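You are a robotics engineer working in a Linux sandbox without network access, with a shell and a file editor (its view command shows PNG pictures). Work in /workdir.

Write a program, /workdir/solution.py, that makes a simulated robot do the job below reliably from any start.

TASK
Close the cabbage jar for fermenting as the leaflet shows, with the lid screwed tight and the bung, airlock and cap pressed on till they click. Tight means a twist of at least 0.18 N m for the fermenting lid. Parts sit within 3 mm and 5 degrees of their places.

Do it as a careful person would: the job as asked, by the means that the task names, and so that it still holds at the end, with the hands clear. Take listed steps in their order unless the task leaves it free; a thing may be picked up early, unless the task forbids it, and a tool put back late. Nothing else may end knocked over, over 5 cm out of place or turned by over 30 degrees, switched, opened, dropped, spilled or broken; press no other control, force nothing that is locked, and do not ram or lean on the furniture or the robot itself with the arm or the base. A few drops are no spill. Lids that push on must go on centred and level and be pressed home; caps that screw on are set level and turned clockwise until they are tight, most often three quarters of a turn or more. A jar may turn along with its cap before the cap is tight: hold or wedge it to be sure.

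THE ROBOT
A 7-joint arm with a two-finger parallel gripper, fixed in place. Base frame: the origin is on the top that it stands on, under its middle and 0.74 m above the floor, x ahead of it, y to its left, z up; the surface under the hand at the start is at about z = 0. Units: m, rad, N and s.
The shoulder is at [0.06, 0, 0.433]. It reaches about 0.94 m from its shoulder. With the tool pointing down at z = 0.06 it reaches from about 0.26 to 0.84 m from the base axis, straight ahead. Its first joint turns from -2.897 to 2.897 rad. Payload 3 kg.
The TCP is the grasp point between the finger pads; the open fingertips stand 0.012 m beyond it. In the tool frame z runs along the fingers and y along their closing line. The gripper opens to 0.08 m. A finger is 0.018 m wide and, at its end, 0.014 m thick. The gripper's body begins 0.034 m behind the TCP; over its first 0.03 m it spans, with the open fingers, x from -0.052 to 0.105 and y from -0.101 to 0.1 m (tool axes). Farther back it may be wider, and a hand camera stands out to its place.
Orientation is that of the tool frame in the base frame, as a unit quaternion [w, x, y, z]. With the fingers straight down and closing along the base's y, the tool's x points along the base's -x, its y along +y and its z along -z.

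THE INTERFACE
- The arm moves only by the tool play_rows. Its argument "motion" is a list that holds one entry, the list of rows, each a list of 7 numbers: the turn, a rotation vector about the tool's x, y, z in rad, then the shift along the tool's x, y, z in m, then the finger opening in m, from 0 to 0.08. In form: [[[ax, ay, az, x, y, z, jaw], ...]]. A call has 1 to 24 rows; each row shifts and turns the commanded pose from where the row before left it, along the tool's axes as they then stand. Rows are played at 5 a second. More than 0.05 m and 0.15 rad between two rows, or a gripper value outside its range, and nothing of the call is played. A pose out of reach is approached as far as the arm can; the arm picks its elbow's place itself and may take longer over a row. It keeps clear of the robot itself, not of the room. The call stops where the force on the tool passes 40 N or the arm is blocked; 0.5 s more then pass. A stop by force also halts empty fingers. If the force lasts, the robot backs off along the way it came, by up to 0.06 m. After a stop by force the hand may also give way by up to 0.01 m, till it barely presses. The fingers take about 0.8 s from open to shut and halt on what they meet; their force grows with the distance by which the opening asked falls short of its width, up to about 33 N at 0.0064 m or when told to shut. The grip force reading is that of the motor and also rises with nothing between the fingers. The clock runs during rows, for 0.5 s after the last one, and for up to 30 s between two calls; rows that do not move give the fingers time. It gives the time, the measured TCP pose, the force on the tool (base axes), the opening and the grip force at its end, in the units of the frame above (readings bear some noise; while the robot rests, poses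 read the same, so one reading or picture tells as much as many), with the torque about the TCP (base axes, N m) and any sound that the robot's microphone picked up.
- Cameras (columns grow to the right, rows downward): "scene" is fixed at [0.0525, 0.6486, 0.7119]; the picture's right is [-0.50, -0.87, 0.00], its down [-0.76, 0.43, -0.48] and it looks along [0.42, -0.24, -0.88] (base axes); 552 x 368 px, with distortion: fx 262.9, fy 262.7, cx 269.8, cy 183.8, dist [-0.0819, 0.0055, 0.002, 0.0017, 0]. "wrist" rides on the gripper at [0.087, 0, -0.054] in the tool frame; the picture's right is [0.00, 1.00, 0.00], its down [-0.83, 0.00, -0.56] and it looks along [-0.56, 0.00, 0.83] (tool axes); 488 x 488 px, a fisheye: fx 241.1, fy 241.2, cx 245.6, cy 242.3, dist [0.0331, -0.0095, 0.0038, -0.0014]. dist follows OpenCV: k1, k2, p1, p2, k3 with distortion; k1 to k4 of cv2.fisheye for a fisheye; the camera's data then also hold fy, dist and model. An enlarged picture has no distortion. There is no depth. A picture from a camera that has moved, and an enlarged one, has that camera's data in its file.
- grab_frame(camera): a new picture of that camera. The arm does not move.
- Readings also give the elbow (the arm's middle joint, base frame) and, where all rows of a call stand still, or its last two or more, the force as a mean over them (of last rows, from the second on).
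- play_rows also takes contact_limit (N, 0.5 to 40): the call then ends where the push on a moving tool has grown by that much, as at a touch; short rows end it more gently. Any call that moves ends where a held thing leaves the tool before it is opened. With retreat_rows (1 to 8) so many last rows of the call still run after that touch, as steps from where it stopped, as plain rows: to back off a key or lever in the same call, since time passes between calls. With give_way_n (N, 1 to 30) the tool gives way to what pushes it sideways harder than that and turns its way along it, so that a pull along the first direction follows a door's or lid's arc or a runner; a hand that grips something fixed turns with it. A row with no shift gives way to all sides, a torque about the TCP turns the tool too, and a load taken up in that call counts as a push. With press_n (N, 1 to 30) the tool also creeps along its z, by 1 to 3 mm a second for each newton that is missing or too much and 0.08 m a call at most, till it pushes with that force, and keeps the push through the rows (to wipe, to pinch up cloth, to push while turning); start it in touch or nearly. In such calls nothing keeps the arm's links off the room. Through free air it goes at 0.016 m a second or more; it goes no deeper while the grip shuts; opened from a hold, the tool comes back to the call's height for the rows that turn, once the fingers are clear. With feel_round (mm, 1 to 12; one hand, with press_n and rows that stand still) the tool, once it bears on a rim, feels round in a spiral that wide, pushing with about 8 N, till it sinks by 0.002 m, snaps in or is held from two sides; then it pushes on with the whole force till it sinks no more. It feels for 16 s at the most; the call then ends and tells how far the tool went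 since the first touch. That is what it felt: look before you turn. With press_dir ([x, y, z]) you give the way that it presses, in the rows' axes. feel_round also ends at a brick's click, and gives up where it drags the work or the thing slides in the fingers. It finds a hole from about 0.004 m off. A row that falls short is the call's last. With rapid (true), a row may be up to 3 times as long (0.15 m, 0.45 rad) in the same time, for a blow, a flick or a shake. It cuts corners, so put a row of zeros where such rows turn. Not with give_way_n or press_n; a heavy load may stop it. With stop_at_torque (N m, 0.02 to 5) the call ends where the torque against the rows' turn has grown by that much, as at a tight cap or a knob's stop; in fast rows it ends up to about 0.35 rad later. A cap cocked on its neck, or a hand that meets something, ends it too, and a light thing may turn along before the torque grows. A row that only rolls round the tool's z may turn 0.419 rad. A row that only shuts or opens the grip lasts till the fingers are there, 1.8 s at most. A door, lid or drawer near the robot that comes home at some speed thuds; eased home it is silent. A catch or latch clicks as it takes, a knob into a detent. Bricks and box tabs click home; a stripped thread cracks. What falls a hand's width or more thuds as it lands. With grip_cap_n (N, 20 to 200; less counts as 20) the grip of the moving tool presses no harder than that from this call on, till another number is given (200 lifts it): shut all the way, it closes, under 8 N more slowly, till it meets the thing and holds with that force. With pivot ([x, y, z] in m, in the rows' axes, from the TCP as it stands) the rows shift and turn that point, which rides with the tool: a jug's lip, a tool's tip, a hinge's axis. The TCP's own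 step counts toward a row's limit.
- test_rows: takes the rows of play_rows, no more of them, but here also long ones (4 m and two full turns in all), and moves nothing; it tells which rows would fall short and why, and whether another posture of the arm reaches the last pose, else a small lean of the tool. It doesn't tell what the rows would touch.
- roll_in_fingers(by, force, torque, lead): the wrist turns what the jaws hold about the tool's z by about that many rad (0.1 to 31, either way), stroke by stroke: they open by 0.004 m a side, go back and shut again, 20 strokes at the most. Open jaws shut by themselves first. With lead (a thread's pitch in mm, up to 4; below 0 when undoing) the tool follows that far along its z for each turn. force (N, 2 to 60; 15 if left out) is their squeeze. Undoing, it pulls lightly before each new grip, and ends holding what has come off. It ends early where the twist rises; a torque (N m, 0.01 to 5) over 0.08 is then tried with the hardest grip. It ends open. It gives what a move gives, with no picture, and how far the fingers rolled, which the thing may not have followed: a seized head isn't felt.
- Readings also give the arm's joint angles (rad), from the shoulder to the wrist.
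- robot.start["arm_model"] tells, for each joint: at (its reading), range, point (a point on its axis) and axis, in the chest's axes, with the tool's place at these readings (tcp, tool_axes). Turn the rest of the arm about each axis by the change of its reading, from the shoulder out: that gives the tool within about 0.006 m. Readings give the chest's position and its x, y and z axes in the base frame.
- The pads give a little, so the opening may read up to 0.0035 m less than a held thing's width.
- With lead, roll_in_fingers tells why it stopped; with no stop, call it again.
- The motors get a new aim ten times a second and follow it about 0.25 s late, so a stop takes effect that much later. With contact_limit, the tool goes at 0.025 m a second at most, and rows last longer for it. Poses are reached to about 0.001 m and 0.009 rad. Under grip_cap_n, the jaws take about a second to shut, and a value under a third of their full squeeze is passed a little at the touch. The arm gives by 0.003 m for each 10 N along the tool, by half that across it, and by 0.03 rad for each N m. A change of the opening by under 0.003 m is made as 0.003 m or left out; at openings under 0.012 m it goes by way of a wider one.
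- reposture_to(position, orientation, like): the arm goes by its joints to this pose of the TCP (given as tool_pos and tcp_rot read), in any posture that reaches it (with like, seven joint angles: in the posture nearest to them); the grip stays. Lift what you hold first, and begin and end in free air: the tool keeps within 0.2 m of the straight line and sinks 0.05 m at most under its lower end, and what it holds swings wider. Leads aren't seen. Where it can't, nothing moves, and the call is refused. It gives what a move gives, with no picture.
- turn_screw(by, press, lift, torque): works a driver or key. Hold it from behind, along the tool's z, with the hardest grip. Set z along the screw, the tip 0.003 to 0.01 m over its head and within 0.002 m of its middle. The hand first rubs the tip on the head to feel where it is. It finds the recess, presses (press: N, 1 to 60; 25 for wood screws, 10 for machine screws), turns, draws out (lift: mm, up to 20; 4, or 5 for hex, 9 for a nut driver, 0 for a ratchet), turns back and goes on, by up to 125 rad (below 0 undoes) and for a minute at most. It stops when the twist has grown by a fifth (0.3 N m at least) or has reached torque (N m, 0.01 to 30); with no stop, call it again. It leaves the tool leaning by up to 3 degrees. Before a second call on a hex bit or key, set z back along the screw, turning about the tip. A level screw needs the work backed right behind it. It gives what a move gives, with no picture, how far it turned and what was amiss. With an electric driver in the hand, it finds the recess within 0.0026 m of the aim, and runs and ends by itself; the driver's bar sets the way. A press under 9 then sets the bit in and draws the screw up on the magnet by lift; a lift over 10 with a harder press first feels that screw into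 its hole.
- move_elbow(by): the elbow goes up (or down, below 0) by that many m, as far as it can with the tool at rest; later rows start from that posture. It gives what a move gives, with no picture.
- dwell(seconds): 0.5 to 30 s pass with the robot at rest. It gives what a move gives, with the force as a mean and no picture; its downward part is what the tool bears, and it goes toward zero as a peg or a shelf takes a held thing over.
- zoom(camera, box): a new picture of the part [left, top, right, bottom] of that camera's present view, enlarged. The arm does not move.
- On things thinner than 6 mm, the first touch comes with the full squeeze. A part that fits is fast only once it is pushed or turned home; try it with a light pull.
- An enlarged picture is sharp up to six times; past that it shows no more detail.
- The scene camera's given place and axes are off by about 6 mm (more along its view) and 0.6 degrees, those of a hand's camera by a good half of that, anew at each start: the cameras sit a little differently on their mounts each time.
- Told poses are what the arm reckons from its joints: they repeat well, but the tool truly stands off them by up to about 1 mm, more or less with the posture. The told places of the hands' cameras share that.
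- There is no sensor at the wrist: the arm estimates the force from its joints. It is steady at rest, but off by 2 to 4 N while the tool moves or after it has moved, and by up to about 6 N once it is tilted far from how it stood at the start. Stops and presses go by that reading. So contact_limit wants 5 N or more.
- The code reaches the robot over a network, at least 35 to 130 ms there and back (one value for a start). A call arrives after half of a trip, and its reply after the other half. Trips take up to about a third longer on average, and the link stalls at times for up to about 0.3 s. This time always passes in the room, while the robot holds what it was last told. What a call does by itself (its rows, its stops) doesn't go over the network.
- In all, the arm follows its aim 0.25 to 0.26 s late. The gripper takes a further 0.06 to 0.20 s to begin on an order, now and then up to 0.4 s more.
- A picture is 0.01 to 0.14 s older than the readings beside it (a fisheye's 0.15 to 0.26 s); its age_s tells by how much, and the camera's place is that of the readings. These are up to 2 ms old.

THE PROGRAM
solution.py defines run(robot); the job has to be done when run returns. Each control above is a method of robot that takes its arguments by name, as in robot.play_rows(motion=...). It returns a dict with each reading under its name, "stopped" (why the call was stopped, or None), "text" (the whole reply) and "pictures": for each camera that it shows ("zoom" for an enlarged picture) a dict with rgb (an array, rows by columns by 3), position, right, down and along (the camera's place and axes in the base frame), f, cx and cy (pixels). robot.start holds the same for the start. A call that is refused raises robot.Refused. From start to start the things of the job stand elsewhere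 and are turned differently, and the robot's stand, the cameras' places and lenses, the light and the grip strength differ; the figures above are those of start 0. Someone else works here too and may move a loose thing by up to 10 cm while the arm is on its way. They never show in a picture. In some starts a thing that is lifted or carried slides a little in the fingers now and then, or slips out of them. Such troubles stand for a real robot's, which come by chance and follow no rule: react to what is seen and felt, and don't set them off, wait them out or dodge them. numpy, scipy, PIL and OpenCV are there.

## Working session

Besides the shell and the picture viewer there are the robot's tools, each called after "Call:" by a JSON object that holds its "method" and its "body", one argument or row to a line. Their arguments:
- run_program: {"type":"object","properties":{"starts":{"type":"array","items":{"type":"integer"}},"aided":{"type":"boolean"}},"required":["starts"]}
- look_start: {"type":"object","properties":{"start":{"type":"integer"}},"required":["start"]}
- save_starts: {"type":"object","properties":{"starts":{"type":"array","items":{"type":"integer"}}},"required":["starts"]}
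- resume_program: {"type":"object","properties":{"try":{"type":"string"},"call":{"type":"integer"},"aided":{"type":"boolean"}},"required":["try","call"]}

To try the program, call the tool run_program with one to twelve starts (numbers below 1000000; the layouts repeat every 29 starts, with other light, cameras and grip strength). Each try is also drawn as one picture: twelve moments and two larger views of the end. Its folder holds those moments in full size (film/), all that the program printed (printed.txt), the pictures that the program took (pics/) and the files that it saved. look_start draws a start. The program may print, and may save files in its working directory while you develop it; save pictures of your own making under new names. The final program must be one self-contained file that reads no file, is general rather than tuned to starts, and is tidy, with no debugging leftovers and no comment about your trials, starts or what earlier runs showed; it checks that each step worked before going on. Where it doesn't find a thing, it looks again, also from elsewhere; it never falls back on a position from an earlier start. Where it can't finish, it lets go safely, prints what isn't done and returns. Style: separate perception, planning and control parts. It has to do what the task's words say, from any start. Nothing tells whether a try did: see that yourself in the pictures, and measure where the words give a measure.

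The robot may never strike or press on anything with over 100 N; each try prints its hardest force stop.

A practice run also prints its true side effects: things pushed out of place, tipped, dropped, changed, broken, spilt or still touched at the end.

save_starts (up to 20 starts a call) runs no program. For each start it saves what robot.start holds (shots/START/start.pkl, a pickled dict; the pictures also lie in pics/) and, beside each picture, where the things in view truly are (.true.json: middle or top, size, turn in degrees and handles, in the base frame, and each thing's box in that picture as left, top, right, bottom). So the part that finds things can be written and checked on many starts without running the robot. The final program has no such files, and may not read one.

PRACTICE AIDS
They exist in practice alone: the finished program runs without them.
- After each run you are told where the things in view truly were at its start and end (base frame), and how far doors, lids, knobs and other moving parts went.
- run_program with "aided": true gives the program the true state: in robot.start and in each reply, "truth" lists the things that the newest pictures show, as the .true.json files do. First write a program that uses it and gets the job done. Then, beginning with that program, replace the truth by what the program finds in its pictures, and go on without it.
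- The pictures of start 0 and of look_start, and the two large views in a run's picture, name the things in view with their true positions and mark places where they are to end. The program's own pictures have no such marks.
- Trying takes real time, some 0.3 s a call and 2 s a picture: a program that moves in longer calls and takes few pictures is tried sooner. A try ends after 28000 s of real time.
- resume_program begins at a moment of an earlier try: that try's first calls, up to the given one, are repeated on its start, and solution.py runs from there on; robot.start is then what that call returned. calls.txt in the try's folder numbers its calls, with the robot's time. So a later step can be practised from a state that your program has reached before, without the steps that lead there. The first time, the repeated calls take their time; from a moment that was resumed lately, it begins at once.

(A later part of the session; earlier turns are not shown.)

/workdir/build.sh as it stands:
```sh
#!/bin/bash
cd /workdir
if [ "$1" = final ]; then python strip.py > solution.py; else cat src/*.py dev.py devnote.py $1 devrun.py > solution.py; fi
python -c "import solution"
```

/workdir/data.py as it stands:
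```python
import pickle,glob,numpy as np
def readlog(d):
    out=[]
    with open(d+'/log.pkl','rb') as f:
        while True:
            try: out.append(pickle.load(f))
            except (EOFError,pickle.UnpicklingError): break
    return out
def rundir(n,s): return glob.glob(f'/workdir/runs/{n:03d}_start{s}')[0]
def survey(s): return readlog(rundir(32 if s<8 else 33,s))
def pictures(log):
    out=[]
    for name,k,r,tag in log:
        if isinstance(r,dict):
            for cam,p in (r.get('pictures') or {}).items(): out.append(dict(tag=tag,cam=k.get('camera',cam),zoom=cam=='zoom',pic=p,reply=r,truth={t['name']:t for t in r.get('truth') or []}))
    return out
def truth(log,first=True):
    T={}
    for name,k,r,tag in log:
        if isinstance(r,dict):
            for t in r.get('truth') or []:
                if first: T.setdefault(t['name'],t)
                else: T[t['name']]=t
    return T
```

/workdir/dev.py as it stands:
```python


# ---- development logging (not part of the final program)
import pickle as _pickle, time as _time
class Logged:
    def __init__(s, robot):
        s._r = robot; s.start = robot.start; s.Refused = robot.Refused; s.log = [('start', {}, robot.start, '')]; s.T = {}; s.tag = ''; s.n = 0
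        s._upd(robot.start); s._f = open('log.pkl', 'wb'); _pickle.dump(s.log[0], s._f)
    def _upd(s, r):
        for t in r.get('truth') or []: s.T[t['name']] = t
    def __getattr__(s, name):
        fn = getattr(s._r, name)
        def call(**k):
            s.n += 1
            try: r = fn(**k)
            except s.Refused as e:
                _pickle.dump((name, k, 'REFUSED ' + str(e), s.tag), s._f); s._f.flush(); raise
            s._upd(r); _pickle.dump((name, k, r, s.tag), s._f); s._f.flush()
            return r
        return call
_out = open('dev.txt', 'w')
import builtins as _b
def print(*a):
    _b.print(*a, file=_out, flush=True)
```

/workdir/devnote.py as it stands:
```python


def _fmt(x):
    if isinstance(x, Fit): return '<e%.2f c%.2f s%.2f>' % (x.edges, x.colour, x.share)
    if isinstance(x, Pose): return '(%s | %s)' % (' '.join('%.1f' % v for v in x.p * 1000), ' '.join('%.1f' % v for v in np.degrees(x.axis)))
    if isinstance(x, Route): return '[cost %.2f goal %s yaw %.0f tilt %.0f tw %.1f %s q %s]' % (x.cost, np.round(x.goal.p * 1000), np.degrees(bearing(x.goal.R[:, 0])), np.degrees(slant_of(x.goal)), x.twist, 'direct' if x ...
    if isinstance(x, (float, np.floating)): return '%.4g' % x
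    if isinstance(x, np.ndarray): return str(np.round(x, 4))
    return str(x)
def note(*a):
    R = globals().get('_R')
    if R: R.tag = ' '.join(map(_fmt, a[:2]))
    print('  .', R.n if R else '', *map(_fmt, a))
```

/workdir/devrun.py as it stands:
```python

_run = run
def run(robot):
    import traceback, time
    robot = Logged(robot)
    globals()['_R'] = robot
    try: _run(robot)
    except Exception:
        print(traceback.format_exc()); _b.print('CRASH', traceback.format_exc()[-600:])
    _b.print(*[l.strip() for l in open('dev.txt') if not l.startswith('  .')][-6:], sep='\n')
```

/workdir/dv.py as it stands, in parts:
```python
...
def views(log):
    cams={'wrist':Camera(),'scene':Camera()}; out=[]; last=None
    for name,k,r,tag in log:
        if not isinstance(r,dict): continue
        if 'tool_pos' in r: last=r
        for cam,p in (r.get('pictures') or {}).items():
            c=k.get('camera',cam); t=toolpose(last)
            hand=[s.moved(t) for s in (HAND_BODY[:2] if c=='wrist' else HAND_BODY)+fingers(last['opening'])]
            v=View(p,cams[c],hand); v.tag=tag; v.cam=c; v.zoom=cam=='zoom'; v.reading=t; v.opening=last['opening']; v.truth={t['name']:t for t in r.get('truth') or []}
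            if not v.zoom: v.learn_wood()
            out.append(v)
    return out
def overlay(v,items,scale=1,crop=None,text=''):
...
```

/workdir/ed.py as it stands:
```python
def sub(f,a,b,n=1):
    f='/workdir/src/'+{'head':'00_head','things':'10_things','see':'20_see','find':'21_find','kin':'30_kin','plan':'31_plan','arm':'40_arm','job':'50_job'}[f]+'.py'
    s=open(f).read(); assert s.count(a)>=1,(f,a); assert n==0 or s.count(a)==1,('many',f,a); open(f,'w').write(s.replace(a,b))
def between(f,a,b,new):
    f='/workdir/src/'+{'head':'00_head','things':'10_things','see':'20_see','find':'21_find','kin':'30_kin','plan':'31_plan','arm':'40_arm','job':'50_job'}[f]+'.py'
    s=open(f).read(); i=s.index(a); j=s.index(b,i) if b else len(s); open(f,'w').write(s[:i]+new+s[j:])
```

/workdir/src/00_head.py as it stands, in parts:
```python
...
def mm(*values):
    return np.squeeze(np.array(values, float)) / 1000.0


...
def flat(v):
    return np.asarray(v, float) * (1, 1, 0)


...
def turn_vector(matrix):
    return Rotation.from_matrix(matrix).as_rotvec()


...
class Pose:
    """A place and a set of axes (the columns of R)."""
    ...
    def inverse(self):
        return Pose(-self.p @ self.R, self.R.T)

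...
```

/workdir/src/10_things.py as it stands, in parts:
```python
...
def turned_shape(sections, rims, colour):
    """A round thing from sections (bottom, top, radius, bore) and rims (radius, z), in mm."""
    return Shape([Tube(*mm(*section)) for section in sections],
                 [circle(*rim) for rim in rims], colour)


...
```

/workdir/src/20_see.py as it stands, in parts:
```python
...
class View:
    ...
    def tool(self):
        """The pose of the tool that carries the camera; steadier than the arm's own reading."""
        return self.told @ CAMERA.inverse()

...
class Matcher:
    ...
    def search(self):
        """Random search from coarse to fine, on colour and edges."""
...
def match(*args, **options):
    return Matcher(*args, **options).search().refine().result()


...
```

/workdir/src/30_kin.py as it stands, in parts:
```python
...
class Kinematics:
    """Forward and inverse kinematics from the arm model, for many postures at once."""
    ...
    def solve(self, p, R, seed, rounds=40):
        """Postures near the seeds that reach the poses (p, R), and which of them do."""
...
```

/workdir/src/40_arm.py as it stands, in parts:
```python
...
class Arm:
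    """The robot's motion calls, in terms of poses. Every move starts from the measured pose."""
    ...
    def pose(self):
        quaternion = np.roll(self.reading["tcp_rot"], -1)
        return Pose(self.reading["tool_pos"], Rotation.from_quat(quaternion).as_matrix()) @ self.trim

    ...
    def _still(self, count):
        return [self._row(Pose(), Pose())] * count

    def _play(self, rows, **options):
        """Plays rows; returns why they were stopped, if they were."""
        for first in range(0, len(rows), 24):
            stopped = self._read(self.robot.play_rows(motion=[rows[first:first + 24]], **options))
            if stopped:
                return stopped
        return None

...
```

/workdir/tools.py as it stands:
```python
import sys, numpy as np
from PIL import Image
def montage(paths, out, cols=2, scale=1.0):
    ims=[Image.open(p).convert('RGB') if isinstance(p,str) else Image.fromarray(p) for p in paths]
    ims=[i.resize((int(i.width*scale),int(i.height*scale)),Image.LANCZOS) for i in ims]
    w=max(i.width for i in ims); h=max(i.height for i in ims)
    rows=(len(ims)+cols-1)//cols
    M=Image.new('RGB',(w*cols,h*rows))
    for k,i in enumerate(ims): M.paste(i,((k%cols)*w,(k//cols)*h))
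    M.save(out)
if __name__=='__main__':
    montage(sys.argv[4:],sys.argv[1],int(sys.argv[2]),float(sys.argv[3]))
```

```bash
cd /workdir; cat > n.sh <<'E'
#!/bin/bash
# n.sh RUN START [pattern to drop]
grep -v -E "${3:-route \[cost 0.4[0-9] }" runs/$(printf %03d $1)_start$2/dev.txt | cut -c1-190
E
chmod +x n.sh; ./n.sh 37 13 route; echo; ./n.sh 37 14 route
```

```text
  . 25 calibrated 3 6 [np.float64(0.18295856666424987), np.float64(0.19372856294030033)]
  . 25 holder (360.0 -255.1 0.1 | 0.0 0.0 57.3) [ 0.0032  0.0012  0.0076  0.0024 -0.0035 -0.0006]
  . 25 ===== follower disc
  . 33 close look follower disc <e0.93 c0.91 s1.00>
  . 33 correction 0.00336 0 0.02653
  . 37 gripped follower disc 0.011 42.7 [-0.0003 -0.      0.    ]
  . 45 in hand follower disc <e0.87 c0.86 s0.78> shift [ 0.0024  0.1934 -0.1515] turn [ 0.0007 -0.213  -0.    ]
  . 48 at mouth [-0.0004  0.0006  0.0551] 0.007726
  . 49 lowered [ 0.0006 -0.0001  0.0007] [0.2, -0.8, -3.6] False
  . 58 on jar follower disc <e0.79 c0.95 s1.00> (0.4 -0.2 -0.3 | 0.0 0.1 57.3)
  . 58 ===== weight
  . 67 close look weight <e0.91 c0.65 s1.00>
  . 67 correction 0.003137 0 0.05
  . 71 gripped weight 0.0266 42.8 [0.0004 0.0007 0.0001]
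  . 80 in hand weight <e0.98 c0.57 s0.78> shift [0.0535 0.102  0.0177] turn [ 1.057e-01  6.892e-01 -6.000e-04]
  . 83 at mouth [-0.0002  0.0001  0.0501] 0.007155
  . 84 lowered [-0.0001  0.0001 -0.0001] [0.9, 0.3, -3.8] False
  . 93 on jar weight <e0.94 c0.77 s1.00> (-0.5 0.2 -0.7 | 0.1 0.0 57.3)
  . 93 ===== rim seal
  . 101 close look rim seal <e0.99 c0.97 s1.00>
  . 101 correction 0.002168 0 0.05
  . 105 gripped rim seal 0.0091 43.2 [0.0001 0.0003 0.0002]
  . 113 in hand rim seal <e0.86 c0.96 s0.77> shift [ 0.2914 -0.2883 -0.0664] turn [-0.2085  0.1705 -0.0797]
  . 116 at mouth [-0.0003  0.0007  0.0106] 0.005832
  . 117 lowered [ 0.0001  0.0002 -0.    ] [0.1, -0.5, -0.9] False
  . 126 on jar rim seal <e0.97 c0.94 s1.00> (-0.2 -0.3 0.0 | 0.1 0.0 57.3)
  . 126 ===== lid
  . 134 close look lid <e0.97 c0.68 s1.00>
  . 134 correction 0.003114 0 0.05
  . 138 gripped lid 0.0433 43.1 [-0.0005 -0.0003  0.0001]
lid: the arm stopped on its way (the held thing left the tool; the commanded pose is now the measured one)
  . 153 close look lid <e0.94 c0.68 s1.00>
  . 153 correction 0.003292 0 0.05
  . 157 gripped lid 0.0441 42.7 [ 0.0003 -0.0001  0.0008]
lid: the hand did not get where it was sent (stopped in row 3: the held thing left the tool; the commanded pose is now the measured one)
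  . 172 close look lid <e0.93 c0.68 s1.00>
  . 172 correction 0.004256 0 0.05
  . 176 gripped lid 0.0445 42.8 [-0.0006  0.0004  0.0004]
  . 184 in hand lid <e0.85 c0.57 s0.90> shift [-0.6822  0.4613  0.0294] turn [-4.302e-01  8.370e-02  2.000e-04]
  . 187 at mouth [ 0.0011 -0.0003  0.0237] 0.001976
  . 188 lowered [0.0004 0.0002 0.0076] [1.6, -0.1, -0.5] False
  . 190 twist 2.503 False [ 0.3586 -0.2549  0.1764] [-0.41, 0.24, -0.11]
  . 196 twist 2.497 False [ 0.3602 -0.255   0.1744] [-0.18, -0.2, -0.06]
  . 202 twist 2.499 False [ 0.3604 -0.255   0.1724] [-0.44, 0.12, -0.02]
  . 207 twist 2.133 True [ 0.3587 -0.2545  0.1709] [-0.09, -0.03, -0.13]
  . 212 twist 0.002 True [ 0.3614 -0.2563  0.1708] [0.14, -0.51, 0.1]
  . 221 on jar lid <e0.79 c0.81 s1.00> (0.2 0.0 -0.2 | 0.1 0.1 57.3)
  . 221 ===== bung
  . 229 close look bung <e0.96 c1.00 s1.00>
  . 229 correction 0.001699 0 0.01352
  . 233 gripped bung 0.022 3.8 [-0.0002 -0.0001 -0.0002]
  . 241 in hand bung <e0.74 c0.81 s0.87> shift [-0.6448  0.1507 -0.1403] turn [ 2.590e-02  2.805e-01 -1.000e-04]
  . 244 at mouth [ 0.0007 -0.0005  0.0118] 0.003815
  . 245 lowered [-0.0001  0.0007  0.0002] [-0.2, -1.1, -1.7] False
  . 246 pressed 10 [-0.0001  0.0004 -0.0019] [-3.8, 3.1, 8.1] False
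  . 247 pressed 15 [-0.0001  0.0001 -0.0032] [-5.7, 3.4, 15.3] False
  . 248 turned 1.523 [-0.0006 -0.0004 -0.0032] [-0.18, -0.03, 0.07] False
  . 249 turned 1.243 [-0.0005 -0.0001 -0.0032] [-0.15, 0.1, 0.04] False
  . 250 turned 0.9634 [-0.0014  0.0003 -0.0034] [-0.08, 0.0, -0.03] False
  . 251 turned 0.6874 [-0.0016  0.0007 -0.0034] [0.04, 0.02, -0.01] True
  . 260 on jar bung <e0.87 c0.96 s1.00> (-0.0 -0.1 0.1 | 0.2 -0.1 57.3)
  . 260 ===== airlock
  . 268 close look airlock <e0.87 c0.37 s1.00> <e0.45 c0.29 s1.00>
  . 268 correction 0.002256 0.01184 0.02854
  . 272 gripped airlock 0.0327 21 [-0.0003 -0.0007 -0.0002]
  . 290 close look airlock <e0.89 c0.38 s1.00> <e0.22 c0.27 s1.00>
  . 290 correction 0.006292 0.5185 0.05
  . 299 close look airlock <e0.90 c0.41 s1.00> <e0.35 c0.22 s1.00>
  . 299 correction 0.0001792 0.003924 0.05
  . 303 gripped airlock 0.0334 25.1 [-0.0003  0.0006 -0.0004]
  . 312 in hand airlock <e0.82 c0.53 s0.92> shift [ 0.6559 -0.0952  0.1843] turn [ 0.0341 -0.0229 -0.0317]
  . 315 at mouth [0.0002 0.0003 0.0193] 0.003887
  . 316 lowered [-0.0001 -0.      0.0015] [-0.1, -0.4, -1.4] False
  . 327 gripped airlock 0.0338 26 [ 0.0005  0.0006 -0.0001]
  . 328 pressed 10 [ 0.0009  0.0003 -0.    ] [-1.8, 1.2, 10.3] False
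  . 329 pressed 15 [ 0.001  -0.     -0.0002] [-2.7, 2.1, 15.2] False
  . 330 pressed 20 [ 0.001  -0.0002 -0.0011] [-4.0, 5.5, 22.2] True
  . 339 on jar airlock <e0.92 c0.57 s1.00> (-0.1 0.0 0.4 | 0.6 -0.6 57.3)
  . 339 ===== bell
bell: the hand did not get where it was sent (out of reach)
bell: the hand did not get where it was sent (out of reach)
bell: the hand did not get where it was sent (out of reach)
bell: the hand did not get where it was sent (out of reach)
bell: the hand did not get where it was sent (out of reach)
Stopped: the bell could not be put on. Not done: bell, cap.

  . 25 calibrated 3 6 [np.float64(0.2419129486328187), np.float64(0.15794544920407938)]
  . 25 holder (506.8 145.3 0.4 | 0.0 0.0 57.3) [ 0.0002 -0.      0.005  -0.0057 -0.0031  0.0087]
  . 25 ===== follower disc
  . 33 close look follower disc <e0.81 c0.92 s1.00>
  . 33 correction 0.001778 0 0.02985
  . 37 gripped follower disc 0.0115 37.2 [0.0001 0.0004 0.0007]
  . 45 in hand follower disc <e0.81 c0.81 s0.83> shift [ 0.3387  0.1779 -0.3159] turn [ 5.250e-02  2.961e-01 -1.000e-04]
  . 48 at mouth [ 0.0009 -0.0003  0.0555] 0.00277
  . 49 lowered [-0.0005  0.0004  0.001 ] [1.8, 0.1, 0.1] False
  . 58 on jar follower disc <e0.76 c0.97 s1.00> (-0.2 0.7 0.2 | -0.2 0.1 57.3)
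  . 58 ===== weight
  . 66 close look weight <e0.85 c0.64 s1.00>
  . 66 correction 0.001055 0 0.05
  . 70 gripped weight 0.0256 36.6 [0.     0.0004 0.0003]
  . 78 in hand weight <e0.96 c0.62 s0.77> shift [ 0.3655  0.2018 -0.3539] turn [ 0.0157  0.1695 -0.    ]
  . 81 at mouth [0.0002 0.     0.051 ] 0.0028
  . 82 lowered [-0.0006  0.0004  0.    ] [1.7, 0.1, -0.5] False
  . 91 on jar weight <e0.88 c0.76 s1.00> (-0.9 0.1 -0.1 | -0.1 0.0 57.3)
  . 91 ===== rim seal
  . 100 close look rim seal <e0.98 c0.88 s1.00>
  . 100 correction 0.002457 0 0.05
  . 104 gripped rim seal 0.009 36.8 [-0.0007 -0.0003 -0.0004]
  . 113 in hand rim seal <e0.93 c0.96 s0.74> shift [ 0.2432 -0.2813 -1.0708] turn [ 0.022  -0.0024 -0.084 ]
  . 116 at mouth [-0.0002  0.0005  0.0098] 0.008398
  . 117 lowered [-0.0002  0.0007  0.0078] [1.6, 1.0, 2.0] False
  . 118 lowered [-0.      0.0003  0.0073] [2.3, 0.7, -0.8] False
  . 118 lowered [-0.      0.0003  0.0073] [2.3, 0.7, -0.8] False
  . 121 in hand rim seal <e0.94 c0.98 s0.73> shift [ 0.0487  0.1932 -0.988 ] turn [-1.4858  1.4245  0.097 ]
  . 124 at mouth [ 0.     -0.      0.0112] 0.008568
  . 125 lowered [ 0.     -0.0001  0.0087] [0.7, 1.6, 0.3] False
  . 126 lowered [0.0007 0.0003 0.0085] [1.9, -1.8, 0.7] False
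  . 126 lowered [0.0007 0.0003 0.0085] [1.9, -1.8, 0.7] False
  . 129 in hand rim seal <e0.93 c0.95 s0.76> shift [-5.000e-04  9.350e-02 -6.135e-01] turn [-0.898   0.8057  0.0799]
  . 132 at mouth [-0.0001  0.0007  0.0102] 0.005138
  . 133 lowered [ 0.0002 -0.0003  0.0079] [2.7, 0.2, 0.2] False
  . 134 lowered [ 0.0002 -0.0004  0.0077] [2.3, -0.4, 0.1] False
  . 134 lowered [ 0.0002 -0.0004  0.0077] [2.3, -0.4, 0.1] False
  . 137 in hand rim seal <e0.93 c0.95 s0.76> shift [ 0.0142 -0.0094 -0.0397] turn [-0.0564  0.5188  0.0325]
  . 140 at mouth [-0.0001  0.0001  0.0109] 0.007158
  . 141 lowered [-0.0001  0.0005  0.0007] [-0.8, 0.3, 2.4] False
  . 150 on jar rim seal <e0.95 c0.93 s1.00> (-0.4 -0.2 -0.1 | -0.0 -0.1 57.3)
  . 150 ===== lid
  . 158 close look lid <e0.86 c0.70 s1.00>
  . 158 correction 0.001685 0 0.04591
  . 162 gripped lid 0.0439 36.1 [ 0.     -0.      0.0001]
  . 170 in hand lid <e0.79 c0.63 s0.91> shift [ 0.5896 -0.101  -0.6547] turn [ 0.4781  0.3193 -0.001 ]
  . 173 at mouth [ 0.0003 -0.0005  0.0232] 0.005143
  . 174 lowered [-0.0005  0.0001  0.0082] [0.6, 0.4, 0.3] False
  . 176 twist 2.502 False [0.5069 0.1452 0.1762] [0.04, 0.28, 0.14]
  . 182 twist 2.504 False [0.5072 0.1454 0.1744] [-0.46, 0.07, 0.0]
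  . 188 twist 2.494 False [0.5072 0.1452 0.1722] [-0.08, 0.08, 0.02]
  . 193 twist 2.112 True [0.507  0.1437 0.17  ] [0.0, 0.28, -0.05]
  . 198 twist 0.09265 True [0.5065 0.1455 0.1691] [-0.11, 0.42, 0.18]
  . 207 on jar lid <e0.83 c0.84 s1.00> (-0.4 -0.1 -0.1 | -0.1 0.0 57.3)
  . 207 ===== bung
  . 215 close look bung <e0.89 c0.96 s1.00>
  . 215 correction 0.001563 0 0.00775
  . 219 gripped bung 0.0223 4.1 [-0.      0.0004  0.0003]
  . 227 in hand bung <e0.68 c0.77 s0.92> shift [-0.5309  0.177   0.3441] turn [ 0.0621 -0.0443 -0.    ]
  . 230 at mouth [ 0.     -0.0009  0.0121] 0.003405
  . 231 lowered [0.     0.0002 0.0003] [2.0, 0.2, -0.6] False
  . 232 pressed 10 [0.0001 0.0002 0.0002] [-2.2, -0.9, 9.9] False
  . 233 pressed 15 [ 0.0004  0.0007 -0.0019] [-1.9, 0.5, 14.9] False
  . 234 turned 1.51 [ 0.0011  0.0006 -0.0028] [-0.11, 0.17, 0.18] False
  . 235 turned 1.231 [ 0.001   0.0004 -0.0036] [-0.05, 0.08, 0.28] True
  . 244 on jar bung <e0.94 c0.96 s1.00> (-0.0 0.0 0.4 | 0.0 -0.0 57.3)
  . 244 ===== airlock
  . 252 close look airlock <e0.90 c0.36 s1.00> <e0.16 c0.21 s1.00>
  . 252 correction 0.002113 0.001006 0.01601
  . 256 gripped airlock 0.0338 36.8 [-0.0005  0.0005  0.    ]
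  . 276 close look airlock <e0.82 c0.33 s1.00> <e0.28 c0.18 s1.00>
  . 276 correction 0.002861 0.2636 0.05
  . 285 close look airlock <e0.90 c0.33 s1.00> <e0.25 c0.31 s1.00>
  . 285 correction 3.624e-05 0.001578 0.05
  . 289 gripped airlock 0.0328 37.4 [-0.0002 -0.0002 -0.    ]
  . 297 in hand airlock <e0.91 c0.50 s0.77> shift [ 0.2531  0.2701 -0.3913] turn [-0.2024  0.2122  0.1982]
  . 300 at mouth [ 0.0001 -0.0002  0.0197] 0.00486
  . 301 lowered [ 0.0004 -0.0001  0.0017] [0.3, -1.3, 1.5] False
  . 312 gripped airlock 0.0338 36.6 [-0.0006 -0.0001  0.0004]
  . 313 pressed 10 [-0.0002  0.0003  0.    ] [-2.2, -1.6, 10.8] False
  . 314 pressed 15 [-0.0001  0.0003 -0.0002] [-4.0, -2.6, 15.9] False
  . 315 pressed 20 [-0.0002  0.0003 -0.0008] [-6.5, -0.6, 18.7] True
  . 324 on jar airlock <e0.77 c0.47 s1.00> (-0.1 0.0 0.4 | 0.4 -0.1 57.3)
  . 324 ===== bell
  . 332 close look bell <e0.94 c0.97 s1.00>
  . 332 correction 0.001536 0 0.03579
  . 336 gripped bell 0.022 36 [ 0.0002 -0.0003  0.0001]
  . 344 in hand bell <e0.98 c0.92 s0.72> shift [ 0.1822  0.136  -1.408 ] turn [-6.7000e-03 -4.0648e+00 -7.0000e-04]
  . 347 at mouth [-0.0008 -0.0004  0.0213] 0.007018
  . 348 lowered [0.0004 0.0001 0.0015] [2.1, 0.1, 0.5] False
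  . 357 on jar bell <e0.68 c0.29 s1.00> (-2.1 1.6 -0.1 | -0.4 0.9 57.3)
bell: the bell does not sit right
bell: the hand finds no clear way
bell: the hand finds no clear way
bell: the hand finds no clear way
bell: the hand finds no clear way
Stopped: the bell could not be put on. Not done: bell, cap.
```

```bash
cd /workdir; sed -n '1,3p;140,146p;205,213p' runs/037_start13/calls.txt | cut -c1-220; cat > lg.py <<'E'
import sys,numpy as np
from data import *
log=readlog(rundir(int(sys.argv[1]),sys.argv[2]))
for spec in sys.argv[3:]:
    lo,hi=map(int,(spec+'-'+spec).split('-')[:2])
    for i in range(lo,min(hi+1,len(log))):
        n,k,r,t=log[i]; kk={a:(np.round(b,3).tolist() if isinstance(b,list) else b) for a,b in k.items() if a not in('motion','orientation','press_dir')}
        if 'motion' in k: m=np.array(k['motion'][0]); kk['rows']=len(m); kk['sum']=np.round(m[:,:6].sum(0),4).tolist(); kk['jaw']=round(m[-1,6],4)
        if not isinstance(r,dict): print(i,n,kk,r); continue
        print(i,n,kk,'->',*[r.get(a) for a in('tool_pos','opening','wrist_force','torque','heard','stopped') if r.get(a) is not None], np.round(r['joint angles'],2) if 'joint angles' in r and '-q' in sys.argv[0:1]+[__import__('os').environ.get('Q','')] else '', r['text'][:200] if n=='test_rows' else '')
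E
python lg.py 37 13 139-142 158-160 207-208 212-213; python lg.py 37 14 193 198; Q=-q python lg.py 37 13 340-347; ./n.sh 37 13 xxx | grep -A3 "== bell"; python - <<'E'
from data import *
log=readlog(rundir(37,13))
for i in (207,212,346): print(log[i][2]['text'])
E
```

```text
1 1.9 s reposture_to
2 3.0 s dwell
3 3.1 s grab_frame
140 199.2 s play_rows
141 199.9 s reposture_to
142 201.1 s play_rows
143 203.1 s reposture_to
144 204.2 s dwell
145 204.3 s grab_frame
146 207.5 s reposture_to
205 298.9 s play_rows
206 300.6 s play_rows
207 305.8 s play_rows
208 306.8 s play_rows
209 310.6 s play_rows
210 311.4 s play_rows
211 313.1 s play_rows
212 314.0 s play_rows
213 315.0 s play_rows
139 play_rows {'rows': 4, 'sum': [0.0, 0.0, -0.0, -0.0, -0.0001, -0.0549], 'jaw': np.float64(0.0)} -> [0.6499, -0.3513, 0.095] 0.0433 [1.5, 1.6, -2.3] [-0.27, 0.16, -0.19]  
140 play_rows {'rows': 9, 'sum': [0.0008, -0.0059, 0.0, 0.0004, -0.0005, -0.247], 'jaw': np.float64(0.0)} -> [0.6504, -0.3519, 0.3423] 0.038 [-0.3, -0.3, -1.6] [-0.02, -0.03, -0.32]  
141 reposture_to {'position': [0.36, -0.255, 0.37], 'like': [-0.564, -0.393, -0.142, 2.645, -0.07, 0.887, -2.745]} -> [0.6504, -0.3517, 0.3421] 0.0 [-0.3, 0.7, -1.7] [-0.14, -0.1, -0.22] thud the held thing left the tool; the commanded pose is now the measured one  
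142 play_rows {'rows': 1, 'sum': [0.0, 0.0, 0.0, 0.0, 0.0, 0.0], 'jaw': np.float64(0.056)} -> [0.6504, -0.3517, 0.3419] 0.0562 [-0.4, 0.6, -1.8] [-0.13, -0.11, -0.23]  
158 play_rows {'rows': 4, 'sum': [-0.0, -0.0, 0.0, 0.0002, 0.0003, -0.0542], 'jaw': np.float64(0.0)} -> [0.6517, -0.35, 0.0947] 0.0441 [0.8, 0.9, -3.2] [-0.18, -0.03, -0.12]  
159 play_rows {'rows': 9, 'sum': [-0.0014, -0.0024, -0.0, 0.001, 0.0011, -0.2475], 'jaw': np.float64(0.0)} -> [0.6511, -0.3501, 0.1675] 0.0 [0.4, -0.1, -1.9] [-0.12, 0.06, -0.09] stopped in row 3: the held thing left the tool; the commanded pose is now the measured one  
160 play_rows {'rows': 1, 'sum': [0.0, 0.0, 0.0, 0.0, 0.0, 0.0], 'jaw': np.float64(0.056)} -> [0.6513, -0.3502, 0.1676] 0.0559 [-0.2, 0.2, -2.6] [-0.17, 0.01, -0.1]  
207 play_rows {'stop_at_torque': 0.4, 'press_n': 6, 'rows': 24, 'sum': [-0.0023, 0.0117, 2.4, 0.0007, 0.0029, -0.0], 'jaw': np.float64(0.0)} -> [0.3592, -0.2545, 0.1708] 0.0437 [-1.2, 0.2, 0.5] [-0.09, -0.03, -0.13] stopped in row 23: the torque grew by the amount asked; the commanded pose is now the measured one  
208 play_rows {'rows': 1, 'sum': [0.0, 0.0, 0.0, 0.0, 0.0, 0.0], 'jaw': np.float64(0.06)} -> [0.3597, -0.2546, 0.1709] 0.0597 [-0.1, 0.4, -0.9] [-0.29, -0.15, -0.1]  
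212 play_rows {'stop_at_torque': 0.4, 'press_n': 6, 'rows': 24, 'sum': [0.0034, 0.0044, 0.9524, 0.0005, 0.0016, -0.0], 'jaw': np.float64(0.0)} -> [0.3611, -0.2559, 0.1707] 0.0433 [-0.6, 0.9, -1.5] [0.14, -0.51, 0.1] stopped in row 2: the torque grew by the amount asked; the commanded pose is now the measured one  
213 play_rows {'rows': 1, 'sum': [0.0, 0.0, 0.0, 0.0, 0.0, 0.0], 'jaw': np.float64(0.056)} -> [0.3611, -0.2559, 0.1706] 0.0562 [-0.5, 0.7, -1.5] [-0.01, -0.08, 0.0]  
193 play_rows {'stop_at_torque': 0.4, 'press_n': 6, 'rows': 24, 'sum': [0.0209, -0.0158, 2.3999, 0.0006, 0.0007, -0.0], 'jaw': np.float64(0.0)} -> [0.5067, 0.1441, 0.1699] 0.0432 [0.9, -1.7, 1.6] [0.0, 0.28, -0.05] stopped in row 23: the torque grew by the amount asked; the commanded pose is now the measured one  
198 play_rows {'stop_at_torque': 0.4, 'press_n': 6, 'rows': 24, 'sum': [0.0057, -0.0009, 0.9524, -0.0001, -0.0002, 0.0], 'jaw': np.float64(0.0)} -> [0.5063, 0.1451, 0.169] 0.0432 [2.3, 1.4, 0.9] [-0.11, 0.42, 0.18] stopped in row 4: the torque grew by the amount asked; the commanded pose is now the measured one  
340 reposture_to {'position': [0.255, -0.356, 0.342], 'like': [-1.647, -0.354, 0.589, 2.639, 0.267, 0.819, -1.01]} -> [0.2548, -0.3562, 0.3425] 0.0456 [0.8, 0.0, -2.2] [-0.07, 0.17, -0.16] [-1.58 -0.34  0.52  2.64  0.23  0.82 -0.99] 
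341 test_rows {'rows': 8, 'sum': [0.0034, 0.0055, 0.0015, 0.0923, 0.0986, 0.3101], 'jaw': np.float64(0.046)} ->  every row is in reach
342 dwell {'seconds': 0.5} -> [0.2549, -0.3561, 0.3426] 0.0456 [0.9, -0.1, -2.1] [-0.06, 0.17, -0.16] [-1.58 -0.34  0.52  2.64  0.23  0.82 -0.98] 
343 grab_frame {'camera': 'wrist'} ->  
344 play_rows {'rows': 9, 'sum': [0.0014, 0.0013, 0.0004, 0.0627, 0.0859, 0.2194], 'jaw': np.float64(0.039)} -> [0.2157, -0.257, 0.1227] 0.0388 [0.6, -0.1, -1.9] [-0.1, -0.03, -0.07] [-1.2   0.28 -0.07  2.88 -0.98 -0.02 -0.02] 
345 play_rows {'rows': 1, 'sum': [0.0, 0.0, 0.0, 0.0, 0.0, 0.0], 'jaw': np.float64(0.039)} -> [0.2157, -0.257, 0.1227] 0.0388 [0.7, 0.1, -1.8] [-0.11, -0.03, -0.08] [-1.2   0.28 -0.06  2.88 -0.97 -0.02 -0.03] 
346 play_rows {'rows': 9, 'sum': [0.0, 0.0, -0.0, -0.047, -0.0872, -0.2232], 'jaw': np.float64(0.039)} -> [0.2394, -0.3537, 0.3467] 0.0388 [0.0, 1.2, -1.5] [-0.19, 0.02, -0.22] [-1.64 -0.39  0.56  2.66  0.27  0.84 -1.05] 
347 play_rows {'rows': 1, 'sum': [0.0, 0.0, 0.0, 0.0, 0.0, 0.0], 'jaw': np.float64(0.039)} -> [0.2394, -0.3536, 0.3463] 0.0388 [-0.1, 1.2, -1.4] [-0.18, 0.02, -0.22] [-1.64 -0.39  0.56  2.66  0.27  0.83 -1.05] 
  . 339 ===== bell
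  . 339 route [cost 2.03 goal [ 189. -236.   33.] yaw 165 tilt 0 tw 0.0 direct q [-1.6 -0.4  0.6  2.6  0.3  0.8 -1. ]]
bell: the hand did not get where it was sent (out of reach)
bell: the hand did not get where it was sent (out of reach)
time: 305.8
tool_pos: [0.3592, -0.2545, 0.1708]
tcp_rot: [0.001, 0.018, 1.0, -0.001]
wrist_force: [-1.2, 0.2, 0.5]
torque: [-0.09, -0.03, -0.13]
opening: 0.0437
grasp_force: 42.7
joint angles: [-0.274, 0.182, -0.37, 2.731, 0.267, 0.246, -0.86]
elbow: [0.179, -0.0639, 0.73]
joints allow a turn about the tool's z of: [3.491, -3.84]
chest position: [0.0001, 0.0, 0.4329]
chest axes: [[1.0, 0.0, 0.0], [0.0, 1.0, 0.0], [0.0, 0.0, 1.0]]
stopped in row 23: the torque grew by the amount asked; the commanded pose is now the measured one
time: 314.0
tool_pos: [0.3611, -0.2559, 0.1707]
tcp_rot: [-0.003, 0.865, -0.502, 0.001]
wrist_force: [-0.6, 0.9, -1.5]
torque: [0.14, -0.51, 0.1]
opening: 0.0433
grasp_force: 42.6
joint angles: [-0.719, 0.169, 0.016, 2.73, 0.021, 0.241, -2.815]
elbow: [0.162, -0.088, 0.731]
joints allow a turn about the tool's z of: [5.76, -1.571]
chest position: [0.0001, 0.0, 0.4329]
chest axes: [[1.0, 0.0, 0.0], [0.0, 1.0, 0.0], [0.0, 0.0, 1.0]]
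stopped in row 2: the torque grew by the amount asked; the commanded pose is now the measured one
time: 503.7
tool_pos: [0.2394, -0.3537, 0.3467]
tcp_rot: [0.0, 0.13, 0.992, -0.001]
wrist_force: [0.0, 1.2, -1.5]
torque: [-0.19, 0.02, -0.22]
opening: 0.0388
grasp_force: 0.1
joint angles: [-1.644, -0.393, 0.557, 2.662, 0.274, 0.836, -1.049]
elbow: [0.1081, 0.053, 0.7519]
joints allow a turn about the tool's z of: [3.665, -2.793]
chest position: [0.0001, 0.0, 0.4329]
chest axes: [[1.0, 0.0, 0.0], [0.0, 1.0, 0.0], [0.0, 0.0, 1.0]]
```

```bash
cd /workdir; cat t8.py | head -40; cat > t23.py <<'E'
from dv import *
np.set_printoptions(suppress=True,linewidth=200,precision=3)
log=readlog(rundir(37,13)); k=Kinematics(log[0][2]); print(k.low,k.high); print(k.rest); print(k.points)
for i in list(range(340,362)):
    r=log[i][2]
    if 'joint angles' in r: print(i,log[i][0],np.array(r['joint angles']),r['tool_pos'],r['time'],r['text'].split('\n')[-1][:150] if 'chest' not in r['text'].split('\n')[-1] else '')
q=np.array(log[342][2]['joint angles']); P=k.pose(q); d=P.R@np.array(log[344][1]['motion'][0])[:,3:6].sum(0)
for s in np.linspace(0,1,19)[1:]:
    qq,ok=k.solve(P.p+s*d,P.R,q); q=qq[0]; print(round(s,2),q,ok,P.p+s*d)
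E
python t23.py
```

```text
from dv import *
from lib import _fmt
import pickle,os
def world(s):
    f=f'tmp/world{s}.pkl'
    log=survey(s); T=truth(log); w=World()
    if not os.path.exists(f):
        V=views(log); wide=[v for v in V if v.cam=='wrist' and not v.zoom]
        for v in wide: w.table.add(v)
        j=T['cabbage jar']; w.holder=Pose(flat(j['centre']),turn(Z*np.radians(j['yaw'])))
        a=locate(wide,AIRLOCK,w.screens())
        pickle.dump((w.table.wood,bearing(a.axis)),open(f,'wb'))
    w.table.wood,ya=pickle.load(open(f,'rb'))
    tp=lambda n:Pose(flat(T[n]['centre']),turn(Z*np.radians(T[n]['yaw'])))
    w.holder,w.leaflet,w.block=tp('cabbage jar'),tp('leaflet'),tp('drying block')
    for p in PARTS: w.loose[p]=resting(p,T[NAME[p]]['centre'],ya)
    return w,Kinematics(log[0][2])
if __name__=='__main__':
  for s in map(int,sys.argv[1:]):
    w,k=world(s); P=Planner(k,w); print('==',s,'jar r %.3f'%norm(w.holder.p-k.foot),[(lambda r:r and round(1000*norm(flat(r.goal.p-w.holder.p))))(next(P.over_jar(i),None)) for i in (1,0,-1)])
    for p in PARTS:
        t0=time.time(); pose=w.loose[p]; r=next(P.to_part(p,pose),None); t1=time.time()-t0
        line='%-7s r%.2f '%(p.name[-7:],norm(flat(pose.p)-k.foot))
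        if r is None: print(line,'NO PICK',round(t1,1))
        else:
            hold=pose.inverse()@r.goal; line+='c%.1f t%.0f sk%.0f '%(r.cost,np.degrees(slant_of(r.goal)),np.degrees(np.arcsin(hold.R[2,1])))
            if not r.direct:
                r2=next(P.to_table(p,pose,hold,r.opening),None); line+='REGRIP '+(str(np.round(r2.goal.p,2)) if r2 else 'NOWHERE')
                if r2:
                    pose=r2.goal@hold.inverse(); r=next(P.to_part(p,pose)); hold=pose.inverse()@r.goal
            j=next(P.to_jar(p,hold),None)
            line+=' jar '+('c%.1f t%.0f tw%.1f'%(j.cost,np.degrees(slant_of(j.goal)),j.twist) if j else 'NONE')
            if j and P.transit(r.posture,j.posture,np.r_[hand_points(0.04),load_points(p,hold)]) is None: line+=' NO TRANSIT'
            if not r.direct or r.cost>2.5 or 'NO' in line or 'REG' in line or p is AIRLOCK: print(line,'%.1fs %.1fs'%(t1,time.time()-t0))
        del w.loose[p]; w.fitted[p]=w.seat(p)
[-2.862 -1.728 -2.862  0.105 -2.862 -0.576 -3.648] [2.862 1.728 2.862 3.037 2.862 3.124 2.077]
[ 0.208 -0.174  0.043  2.608  0.011  0.708  0.24 ]
[[ 0.06   0.     0.433]
 [ 0.06   0.     0.433]
 [ 0.007 -0.011  0.744]
 [ 0.085  0.009  0.758]
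 [ 0.388  0.085  0.52 ]
 [ 0.388  0.085  0.52 ]
 [ 0.474  0.106  0.413]]
340 reposture_to [-1.576 -0.34   0.517  2.639  0.234  0.815 -0.986] [0.2548, -0.3562, 0.3425] 496.5 
342 dwell [-1.576 -0.34   0.517  2.639  0.234  0.815 -0.984] [0.2549, -0.3561, 0.3426] 497.6 
344 play_rows [-1.199  0.276 -0.068  2.88  -0.977 -0.023 -0.024] [0.2157, -0.257, 0.1227] 500.3 
345 play_rows [-1.204  0.276 -0.063  2.88  -0.972 -0.023 -0.03 ] [0.2157, -0.257, 0.1227] 501.1 
346 play_rows [-1.644 -0.393  0.557  2.662  0.274  0.836 -1.049] [0.2394, -0.3537, 0.3467] 503.7 
347 play_rows [-1.644 -0.391  0.557  2.662  0.274  0.834 -1.047] [0.2394, -0.3536, 0.3463] 504.5 
348 play_rows [-1.639 -0.36   0.579  2.646  0.264  0.817 -1.012] [0.2524, -0.355, 0.3419] 505.2 
349 reposture_to [-1.581 -0.34   0.524  2.639  0.23   0.813 -0.981] [0.2551, -0.3563, 0.3425] 507.4 
351 dwell [-1.581 -0.342  0.524  2.639  0.23   0.813 -0.983] [0.255, -0.3562, 0.3425] 508.5 
353 play_rows [-1.143  0.293 -0.047  2.869 -0.822 -0.026 -0.105] [0.2333, -0.2586, 0.1193] 511.1 
354 play_rows [-1.147  0.291 -0.045  2.871 -0.82  -0.026 -0.108] [0.2328, -0.2582, 0.1192] 511.9 
355 play_rows [-1.665 -0.414  0.548  2.663  0.288  0.86  -1.084] [0.2285, -0.3542, 0.3513] 514.4 
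356 play_rows [-1.665 -0.414  0.548  2.665  0.288  0.859 -1.084] [0.2286, -0.3542, 0.351] 515.2 
357 play_rows [-1.651 -0.368  0.586  2.653  0.281  0.822 -1.028] [0.249, -0.3531, 0.3407] 516.0 
358 reposture_to [-1.604 -0.346  0.546  2.641  0.246  0.812 -0.993] [0.255, -0.356, 0.3422] 518.1 
360 dwell [-1.604 -0.347  0.546  2.642  0.246  0.81  -0.993] [0.2547, -0.3562, 0.3423] 519.3 
0.06 [-1.572 -0.333  0.522  2.669  0.24   0.778 -0.985] [ True] [ 0.253 -0.35   0.33 ]
0.11 [-1.569 -0.323  0.528  2.699  0.245  0.739 -0.985] [ True] [ 0.251 -0.345  0.318]
0.17 [-1.567 -0.31   0.534  2.727  0.25   0.7   -0.985] [ True] [ 0.249 -0.339  0.306]
0.22 [-1.565 -0.295  0.541  2.754  0.254  0.659 -0.983] [ True] [ 0.247 -0.334  0.294]
0.28 [-1.563 -0.277  0.548  2.78   0.257  0.616 -0.981] [ True] [ 0.245 -0.328  0.282]
0.33 [-1.563 -0.257  0.556  2.804  0.258  0.572 -0.978] [ True] [ 0.243 -0.323  0.269]
0.39 [-1.565 -0.232  0.564  2.827  0.256  0.526 -0.973] [ True] [ 0.241 -0.317  0.257]
0.44 [-1.568 -0.205  0.573  2.849  0.251  0.478 -0.966] [ True] [ 0.239 -0.311  0.245]
0.5 [-1.574 -0.173  0.583  2.87   0.241  0.428 -0.955] [ True] [ 0.237 -0.306  0.233]
0.56 [-1.583 -0.138  0.594  2.888  0.223  0.376 -0.939] [ True] [ 0.235 -0.3    0.221]
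0.61 [-1.598 -0.099  0.605  2.906  0.191  0.323 -0.915] [ True] [ 0.233 -0.295  0.208]
0.67 [-1.619 -0.055  0.616  2.922  0.136  0.267 -0.874] [ True] [ 0.23  -0.289  0.196]
0.72 [-1.647 -0.006  0.619  2.936  0.037  0.211 -0.802] [ True] [ 0.228 -0.284  0.184]
0.78 [-1.658  0.049  0.581  2.944 -0.144  0.159 -0.674] [ True] [ 0.226 -0.278  0.172]
0.83 [-1.596  0.105  0.455  2.942 -0.377  0.114 -0.507] [ True] [ 0.224 -0.273  0.16 ]
0.89 [-1.468  0.158  0.277  2.93  -0.577  0.072 -0.356] [ True] [ 0.222 -0.267  0.148]
0.94 [-1.314  0.211  0.092  2.916 -0.731  0.023 -0.231] [ True] [ 0.22  -0.262  0.135]
1.0 [-1.147  0.268 -0.09   2.9   -0.842 -0.037 -0.13 ] [ True] [ 0.218 -0.256  0.123]
```

```bash
cd /workdir; python - <<'E'
from ed import *
between('arm','    @property\n    def pose(self):','    @property\n    def joints','''    @property
    def _told(self):
        quaternion = np.roll(self.reading["tcp_rot"], -1)
        return Pose(self.reading["tool_pos"], Rotation.from_quat(quaternion).as_matrix())

    @property
    def pose(self):
        return self._told @ self.trim

    def align(self, pose):
        """Takes a better value for the present pose."""
        self.trim = self._told.inverse() @ pose

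''')
E
cat > x3.py <<'E'
def run(robot):
    arm=Arm(robot); arm.jaw=0.0; p0=arm.pose
    def show(t): r=arm.reading; print(t,'angle %.3f'%turn_vector(p0.R.T@arm.pose.R)[2],r['tool_pos'],r['wrist_force'],r['torque'],r.get('heard'),r['stopped'],[(t['name'][-3:],t['yaw']) for t in r.get('truth') or [] if t['name'][-3:] in('lid','jar')])
    arm._play(arm._still(3)); show('still'); robot.grab_frame(camera='wrist')
    for a in [-0.02,-0.02]+[0.02]*12+[-0.02]*4:
        arm._play([[0,0,a,0,0,0,0]]+arm._still(3)); show(a)
        if abs(arm.reading['torque'][2])>1.0 and a>0: break
    arm._play(arm._still(3)); r=robot.grab_frame(camera='wrist'); print([(t['name'],t['yaw'],t['centre']) for t in r['truth']])
E
./build.sh x3.py
```

```text
(no output)
```

Call:
{"method": "resume_program", "body": {
  "try": "037_start13",
  "call": 207,
  "aided": true
}}

```text
start 13: the program ran to its end; ended at 317 s after 10 calls; force stops 0; side effects: kr lid is still touched; picture: runs/038_start13/film.png
truly, at the start (base frame, m): follower disc middle [0.487, -0.353, 0.025], turned -88.0 degrees; stoneware weight middle [0.778, -0.138, 0.02], turned -135.0 degrees; rim seal middle [0.526, -0.121, 0.006], turned 115.0 degrees; airlock bell middle [0.191, -0.236, 0.016], turned 126.0 degrees; fermenting lid middle [0.65, -0.352, 0.021], turned 87.0 degrees; rubber bung middle [0.126, -0.364, 0.011], turned -21.0 degrees; airlock middle [0.181, -0.357, 0.017], turned -150.0 degrees; airlock cap middle [-0.069, -0.36, 0.008], turned 46.0 degrees
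truly, at the end (base frame, m): follower disc middle [0.36, -0.255, 0.119], turned 101.0 degrees; airlock bell middle [0.191, -0.236, 0.016], turned 126.0 degrees; fermenting lid middle [0.36, -0.255, 0.151], turned 17.0 degrees; rubber bung middle [0.126, -0.364, 0.011], turned -21.0 degrees; airlock middle [0.181, -0.357, 0.017], turned -150.0 degrees; airlock cap middle [-0.069, -0.36, 0.008], turned 46.0 degrees; cabbage jar middle [0.36, -0.255, 0.079], turned 175.0 degrees; leaflet middle [0.346, -0.537, 0.133], turned 175.0 degrees; drying block middle [0.03, -0.24, 0.011], turned -180.0 degrees
-0.02 angle -0.048 [0.3595, -0.2544, 0.1709] [0.2, -0.4, 0.2] [-0.06, -0.01, -0.18] None None [('lid', 17.0), ('jar', 175.0)]
0.02 angle -0.046 [0.3595, -0.2544, 0.1709] [-0.1, -1.6, 0.1] [0.21, 0.08, 0.56] None None [('lid', 17.0), ('jar', 175.0)]
0.02 angle -0.036 [0.3596, -0.2544, 0.1709] [0.1, -2.6, -0.2] [0.6, -0.14, 0.78] None None [('lid', 17.0), ('jar', 175.0)]
0.02 angle -0.022 [0.3597, -0.2544, 0.1709] [0.5, -1.0, -0.2] [-0.59, 0.16, 0.64] None None [('lid', 17.0), ('jar', 175.0)]
0.02 angle -0.006 [0.3598, -0.2544, 0.171] [-0.2, -0.7, -0.5] [-0.27, 0.03, 1.07] None None [('lid', 17.0), ('jar', 175.0)]
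[('follower disc', 101.0, [0.36, -0.255, 0.119]), ('stoneware weight', -88.0, [0.36, -0.255, 0.119]), ('rim seal', 78.0, [0.36, -0.255, 0.145]), ('airlock bell', 126.0, [0.191, -0.236, 0.016]), ('fermenting lid', 17.0, [0.36, -0.255, 0.151]), ('rubber bung', -21.0, [0.126, -0.364, 0.011]), ('airlock', -150.0, [0.181, -0.357, 0.017]), ('airlock cap', 46.0, [-0.069, -0.36, 0.008]), ('cabbage jar', 175.0, [0.36, -0.255, 0.079]), ('leaflet', 175.0, [0.346, -0.537, 0.133]), ('drying block', -180.0, [0.03, -0.24, 0.011])]
```

```bash
cd /workdir; ./n.sh 38 13
```

```text
still angle -0.012 [0.3595, -0.2544, 0.1709] [-2.7, -0.1, 1.0] [0.48, -0.12, 0.41] None None [('lid', 17.0), ('jar', 175.0)]
-0.02 angle -0.028 [0.3596, -0.2544, 0.1709] [0.4, -0.9, 0.5] [0.43, -0.06, -0.06] None None [('lid', 17.0), ('jar', 175.0)]
-0.02 angle -0.048 [0.3595, -0.2544, 0.1709] [0.2, -0.4, 0.2] [-0.06, -0.01, -0.18] None None [('lid', 17.0), ('jar', 175.0)]
0.02 angle -0.046 [0.3595, -0.2544, 0.1709] [-0.1, -1.6, 0.1] [0.21, 0.08, 0.56] None None [('lid', 17.0), ('jar', 175.0)]
0.02 angle -0.036 [0.3596, -0.2544, 0.1709] [0.1, -2.6, -0.2] [0.6, -0.14, 0.78] None None [('lid', 17.0), ('jar', 175.0)]
0.02 angle -0.022 [0.3597, -0.2544, 0.1709] [0.5, -1.0, -0.2] [-0.59, 0.16, 0.64] None None [('lid', 17.0), ('jar', 175.0)]
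0.02 angle -0.006 [0.3598, -0.2544, 0.171] [-0.2, -0.7, -0.5] [-0.27, 0.03, 1.07] None None [('lid', 17.0), ('jar', 175.0)]
[('follower disc', 101.0, [0.36, -0.255, 0.119]), ('stoneware weight', -88.0, [0.36, -0.255, 0.119]), ('rim seal', 78.0, [0.36, -0.255, 0.145]), ('airlock bell', 126.0, [0.191, -0.236, 0.016
```

```bash
cd /workdir; cat >> dv.py <<'E'
def calibrated(run,s):
    log=readlog(rundir(run,s)); V=views(log); import re as _re
    txt=open(rundir(run,s)+'/dev.txt').read(); m=_re.search(r'holder \((\S+) (\S+) (\S+) .*\[(.*)\]',txt)
    V[1].camera.error=np.array(m.group(4).split(),float)
    return log,V,mm(*map(float,m.groups()[:3]))
E
sed -i 's/v.tag=tag; /v.tag=tag; v.n=n; /; s/for name,k,r,tag in log:/for n,(name,k,r,tag) in enumerate(log):/' dv.py
cat > t24.py <<'E'
from dv import *
ims=[]
RIM=turned_shape([(140,148,39.5,36.7)],[(39.5,148),(36.7,148)],None)
for s in (13,14):
    log,V,h=calibrated(37,s); zs=[v for v in V if v.zoom and v.tool.p[2]>0.33]
    for pair in (zs[0:3],zs[3:5],zs[5:7]):
        f=match(pair,RIM,Pose(flat(h)),(0.001,0.001,0.0005,0,0,0)); print(s,[v.n for v in pair],S._fmt(f),np.round((f.pose.p-flat(h))*1000,2))
    for v in (zs[0],zs[3],zs[5],zs[6]): ims.append(overlay(v,[(RIM,f.pose)] if v is zs[6] else [],crop=(flat(h)+Z*0.148,0.052,470)))
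montage(ims,'tmp/m1.png',4,1)
E
python t24.py
```

```text
13 [19, 22, 25] <e0.61 c0.00 s1.00> [ 0.21  0.17 -0.63]
13 [55, 58] <e0.47 c0.00 s1.00> [ 0.18  0.12 -0.3 ]
13 [90, 93] <e0.49 c0.00 s1.00> [ 0.27 -0.17 -0.18]
14 [19, 22, 25] <e0.62 c0.00 s1.00> [-0.34  0.12 -0.19]
14 [55, 58] <e0.51 c0.00 s1.00> [-0.46 -0.05  0.34]
14 [88, 91] <e0.56 c0.00 s1.00> [-0.34 -0.11  0.33]
```

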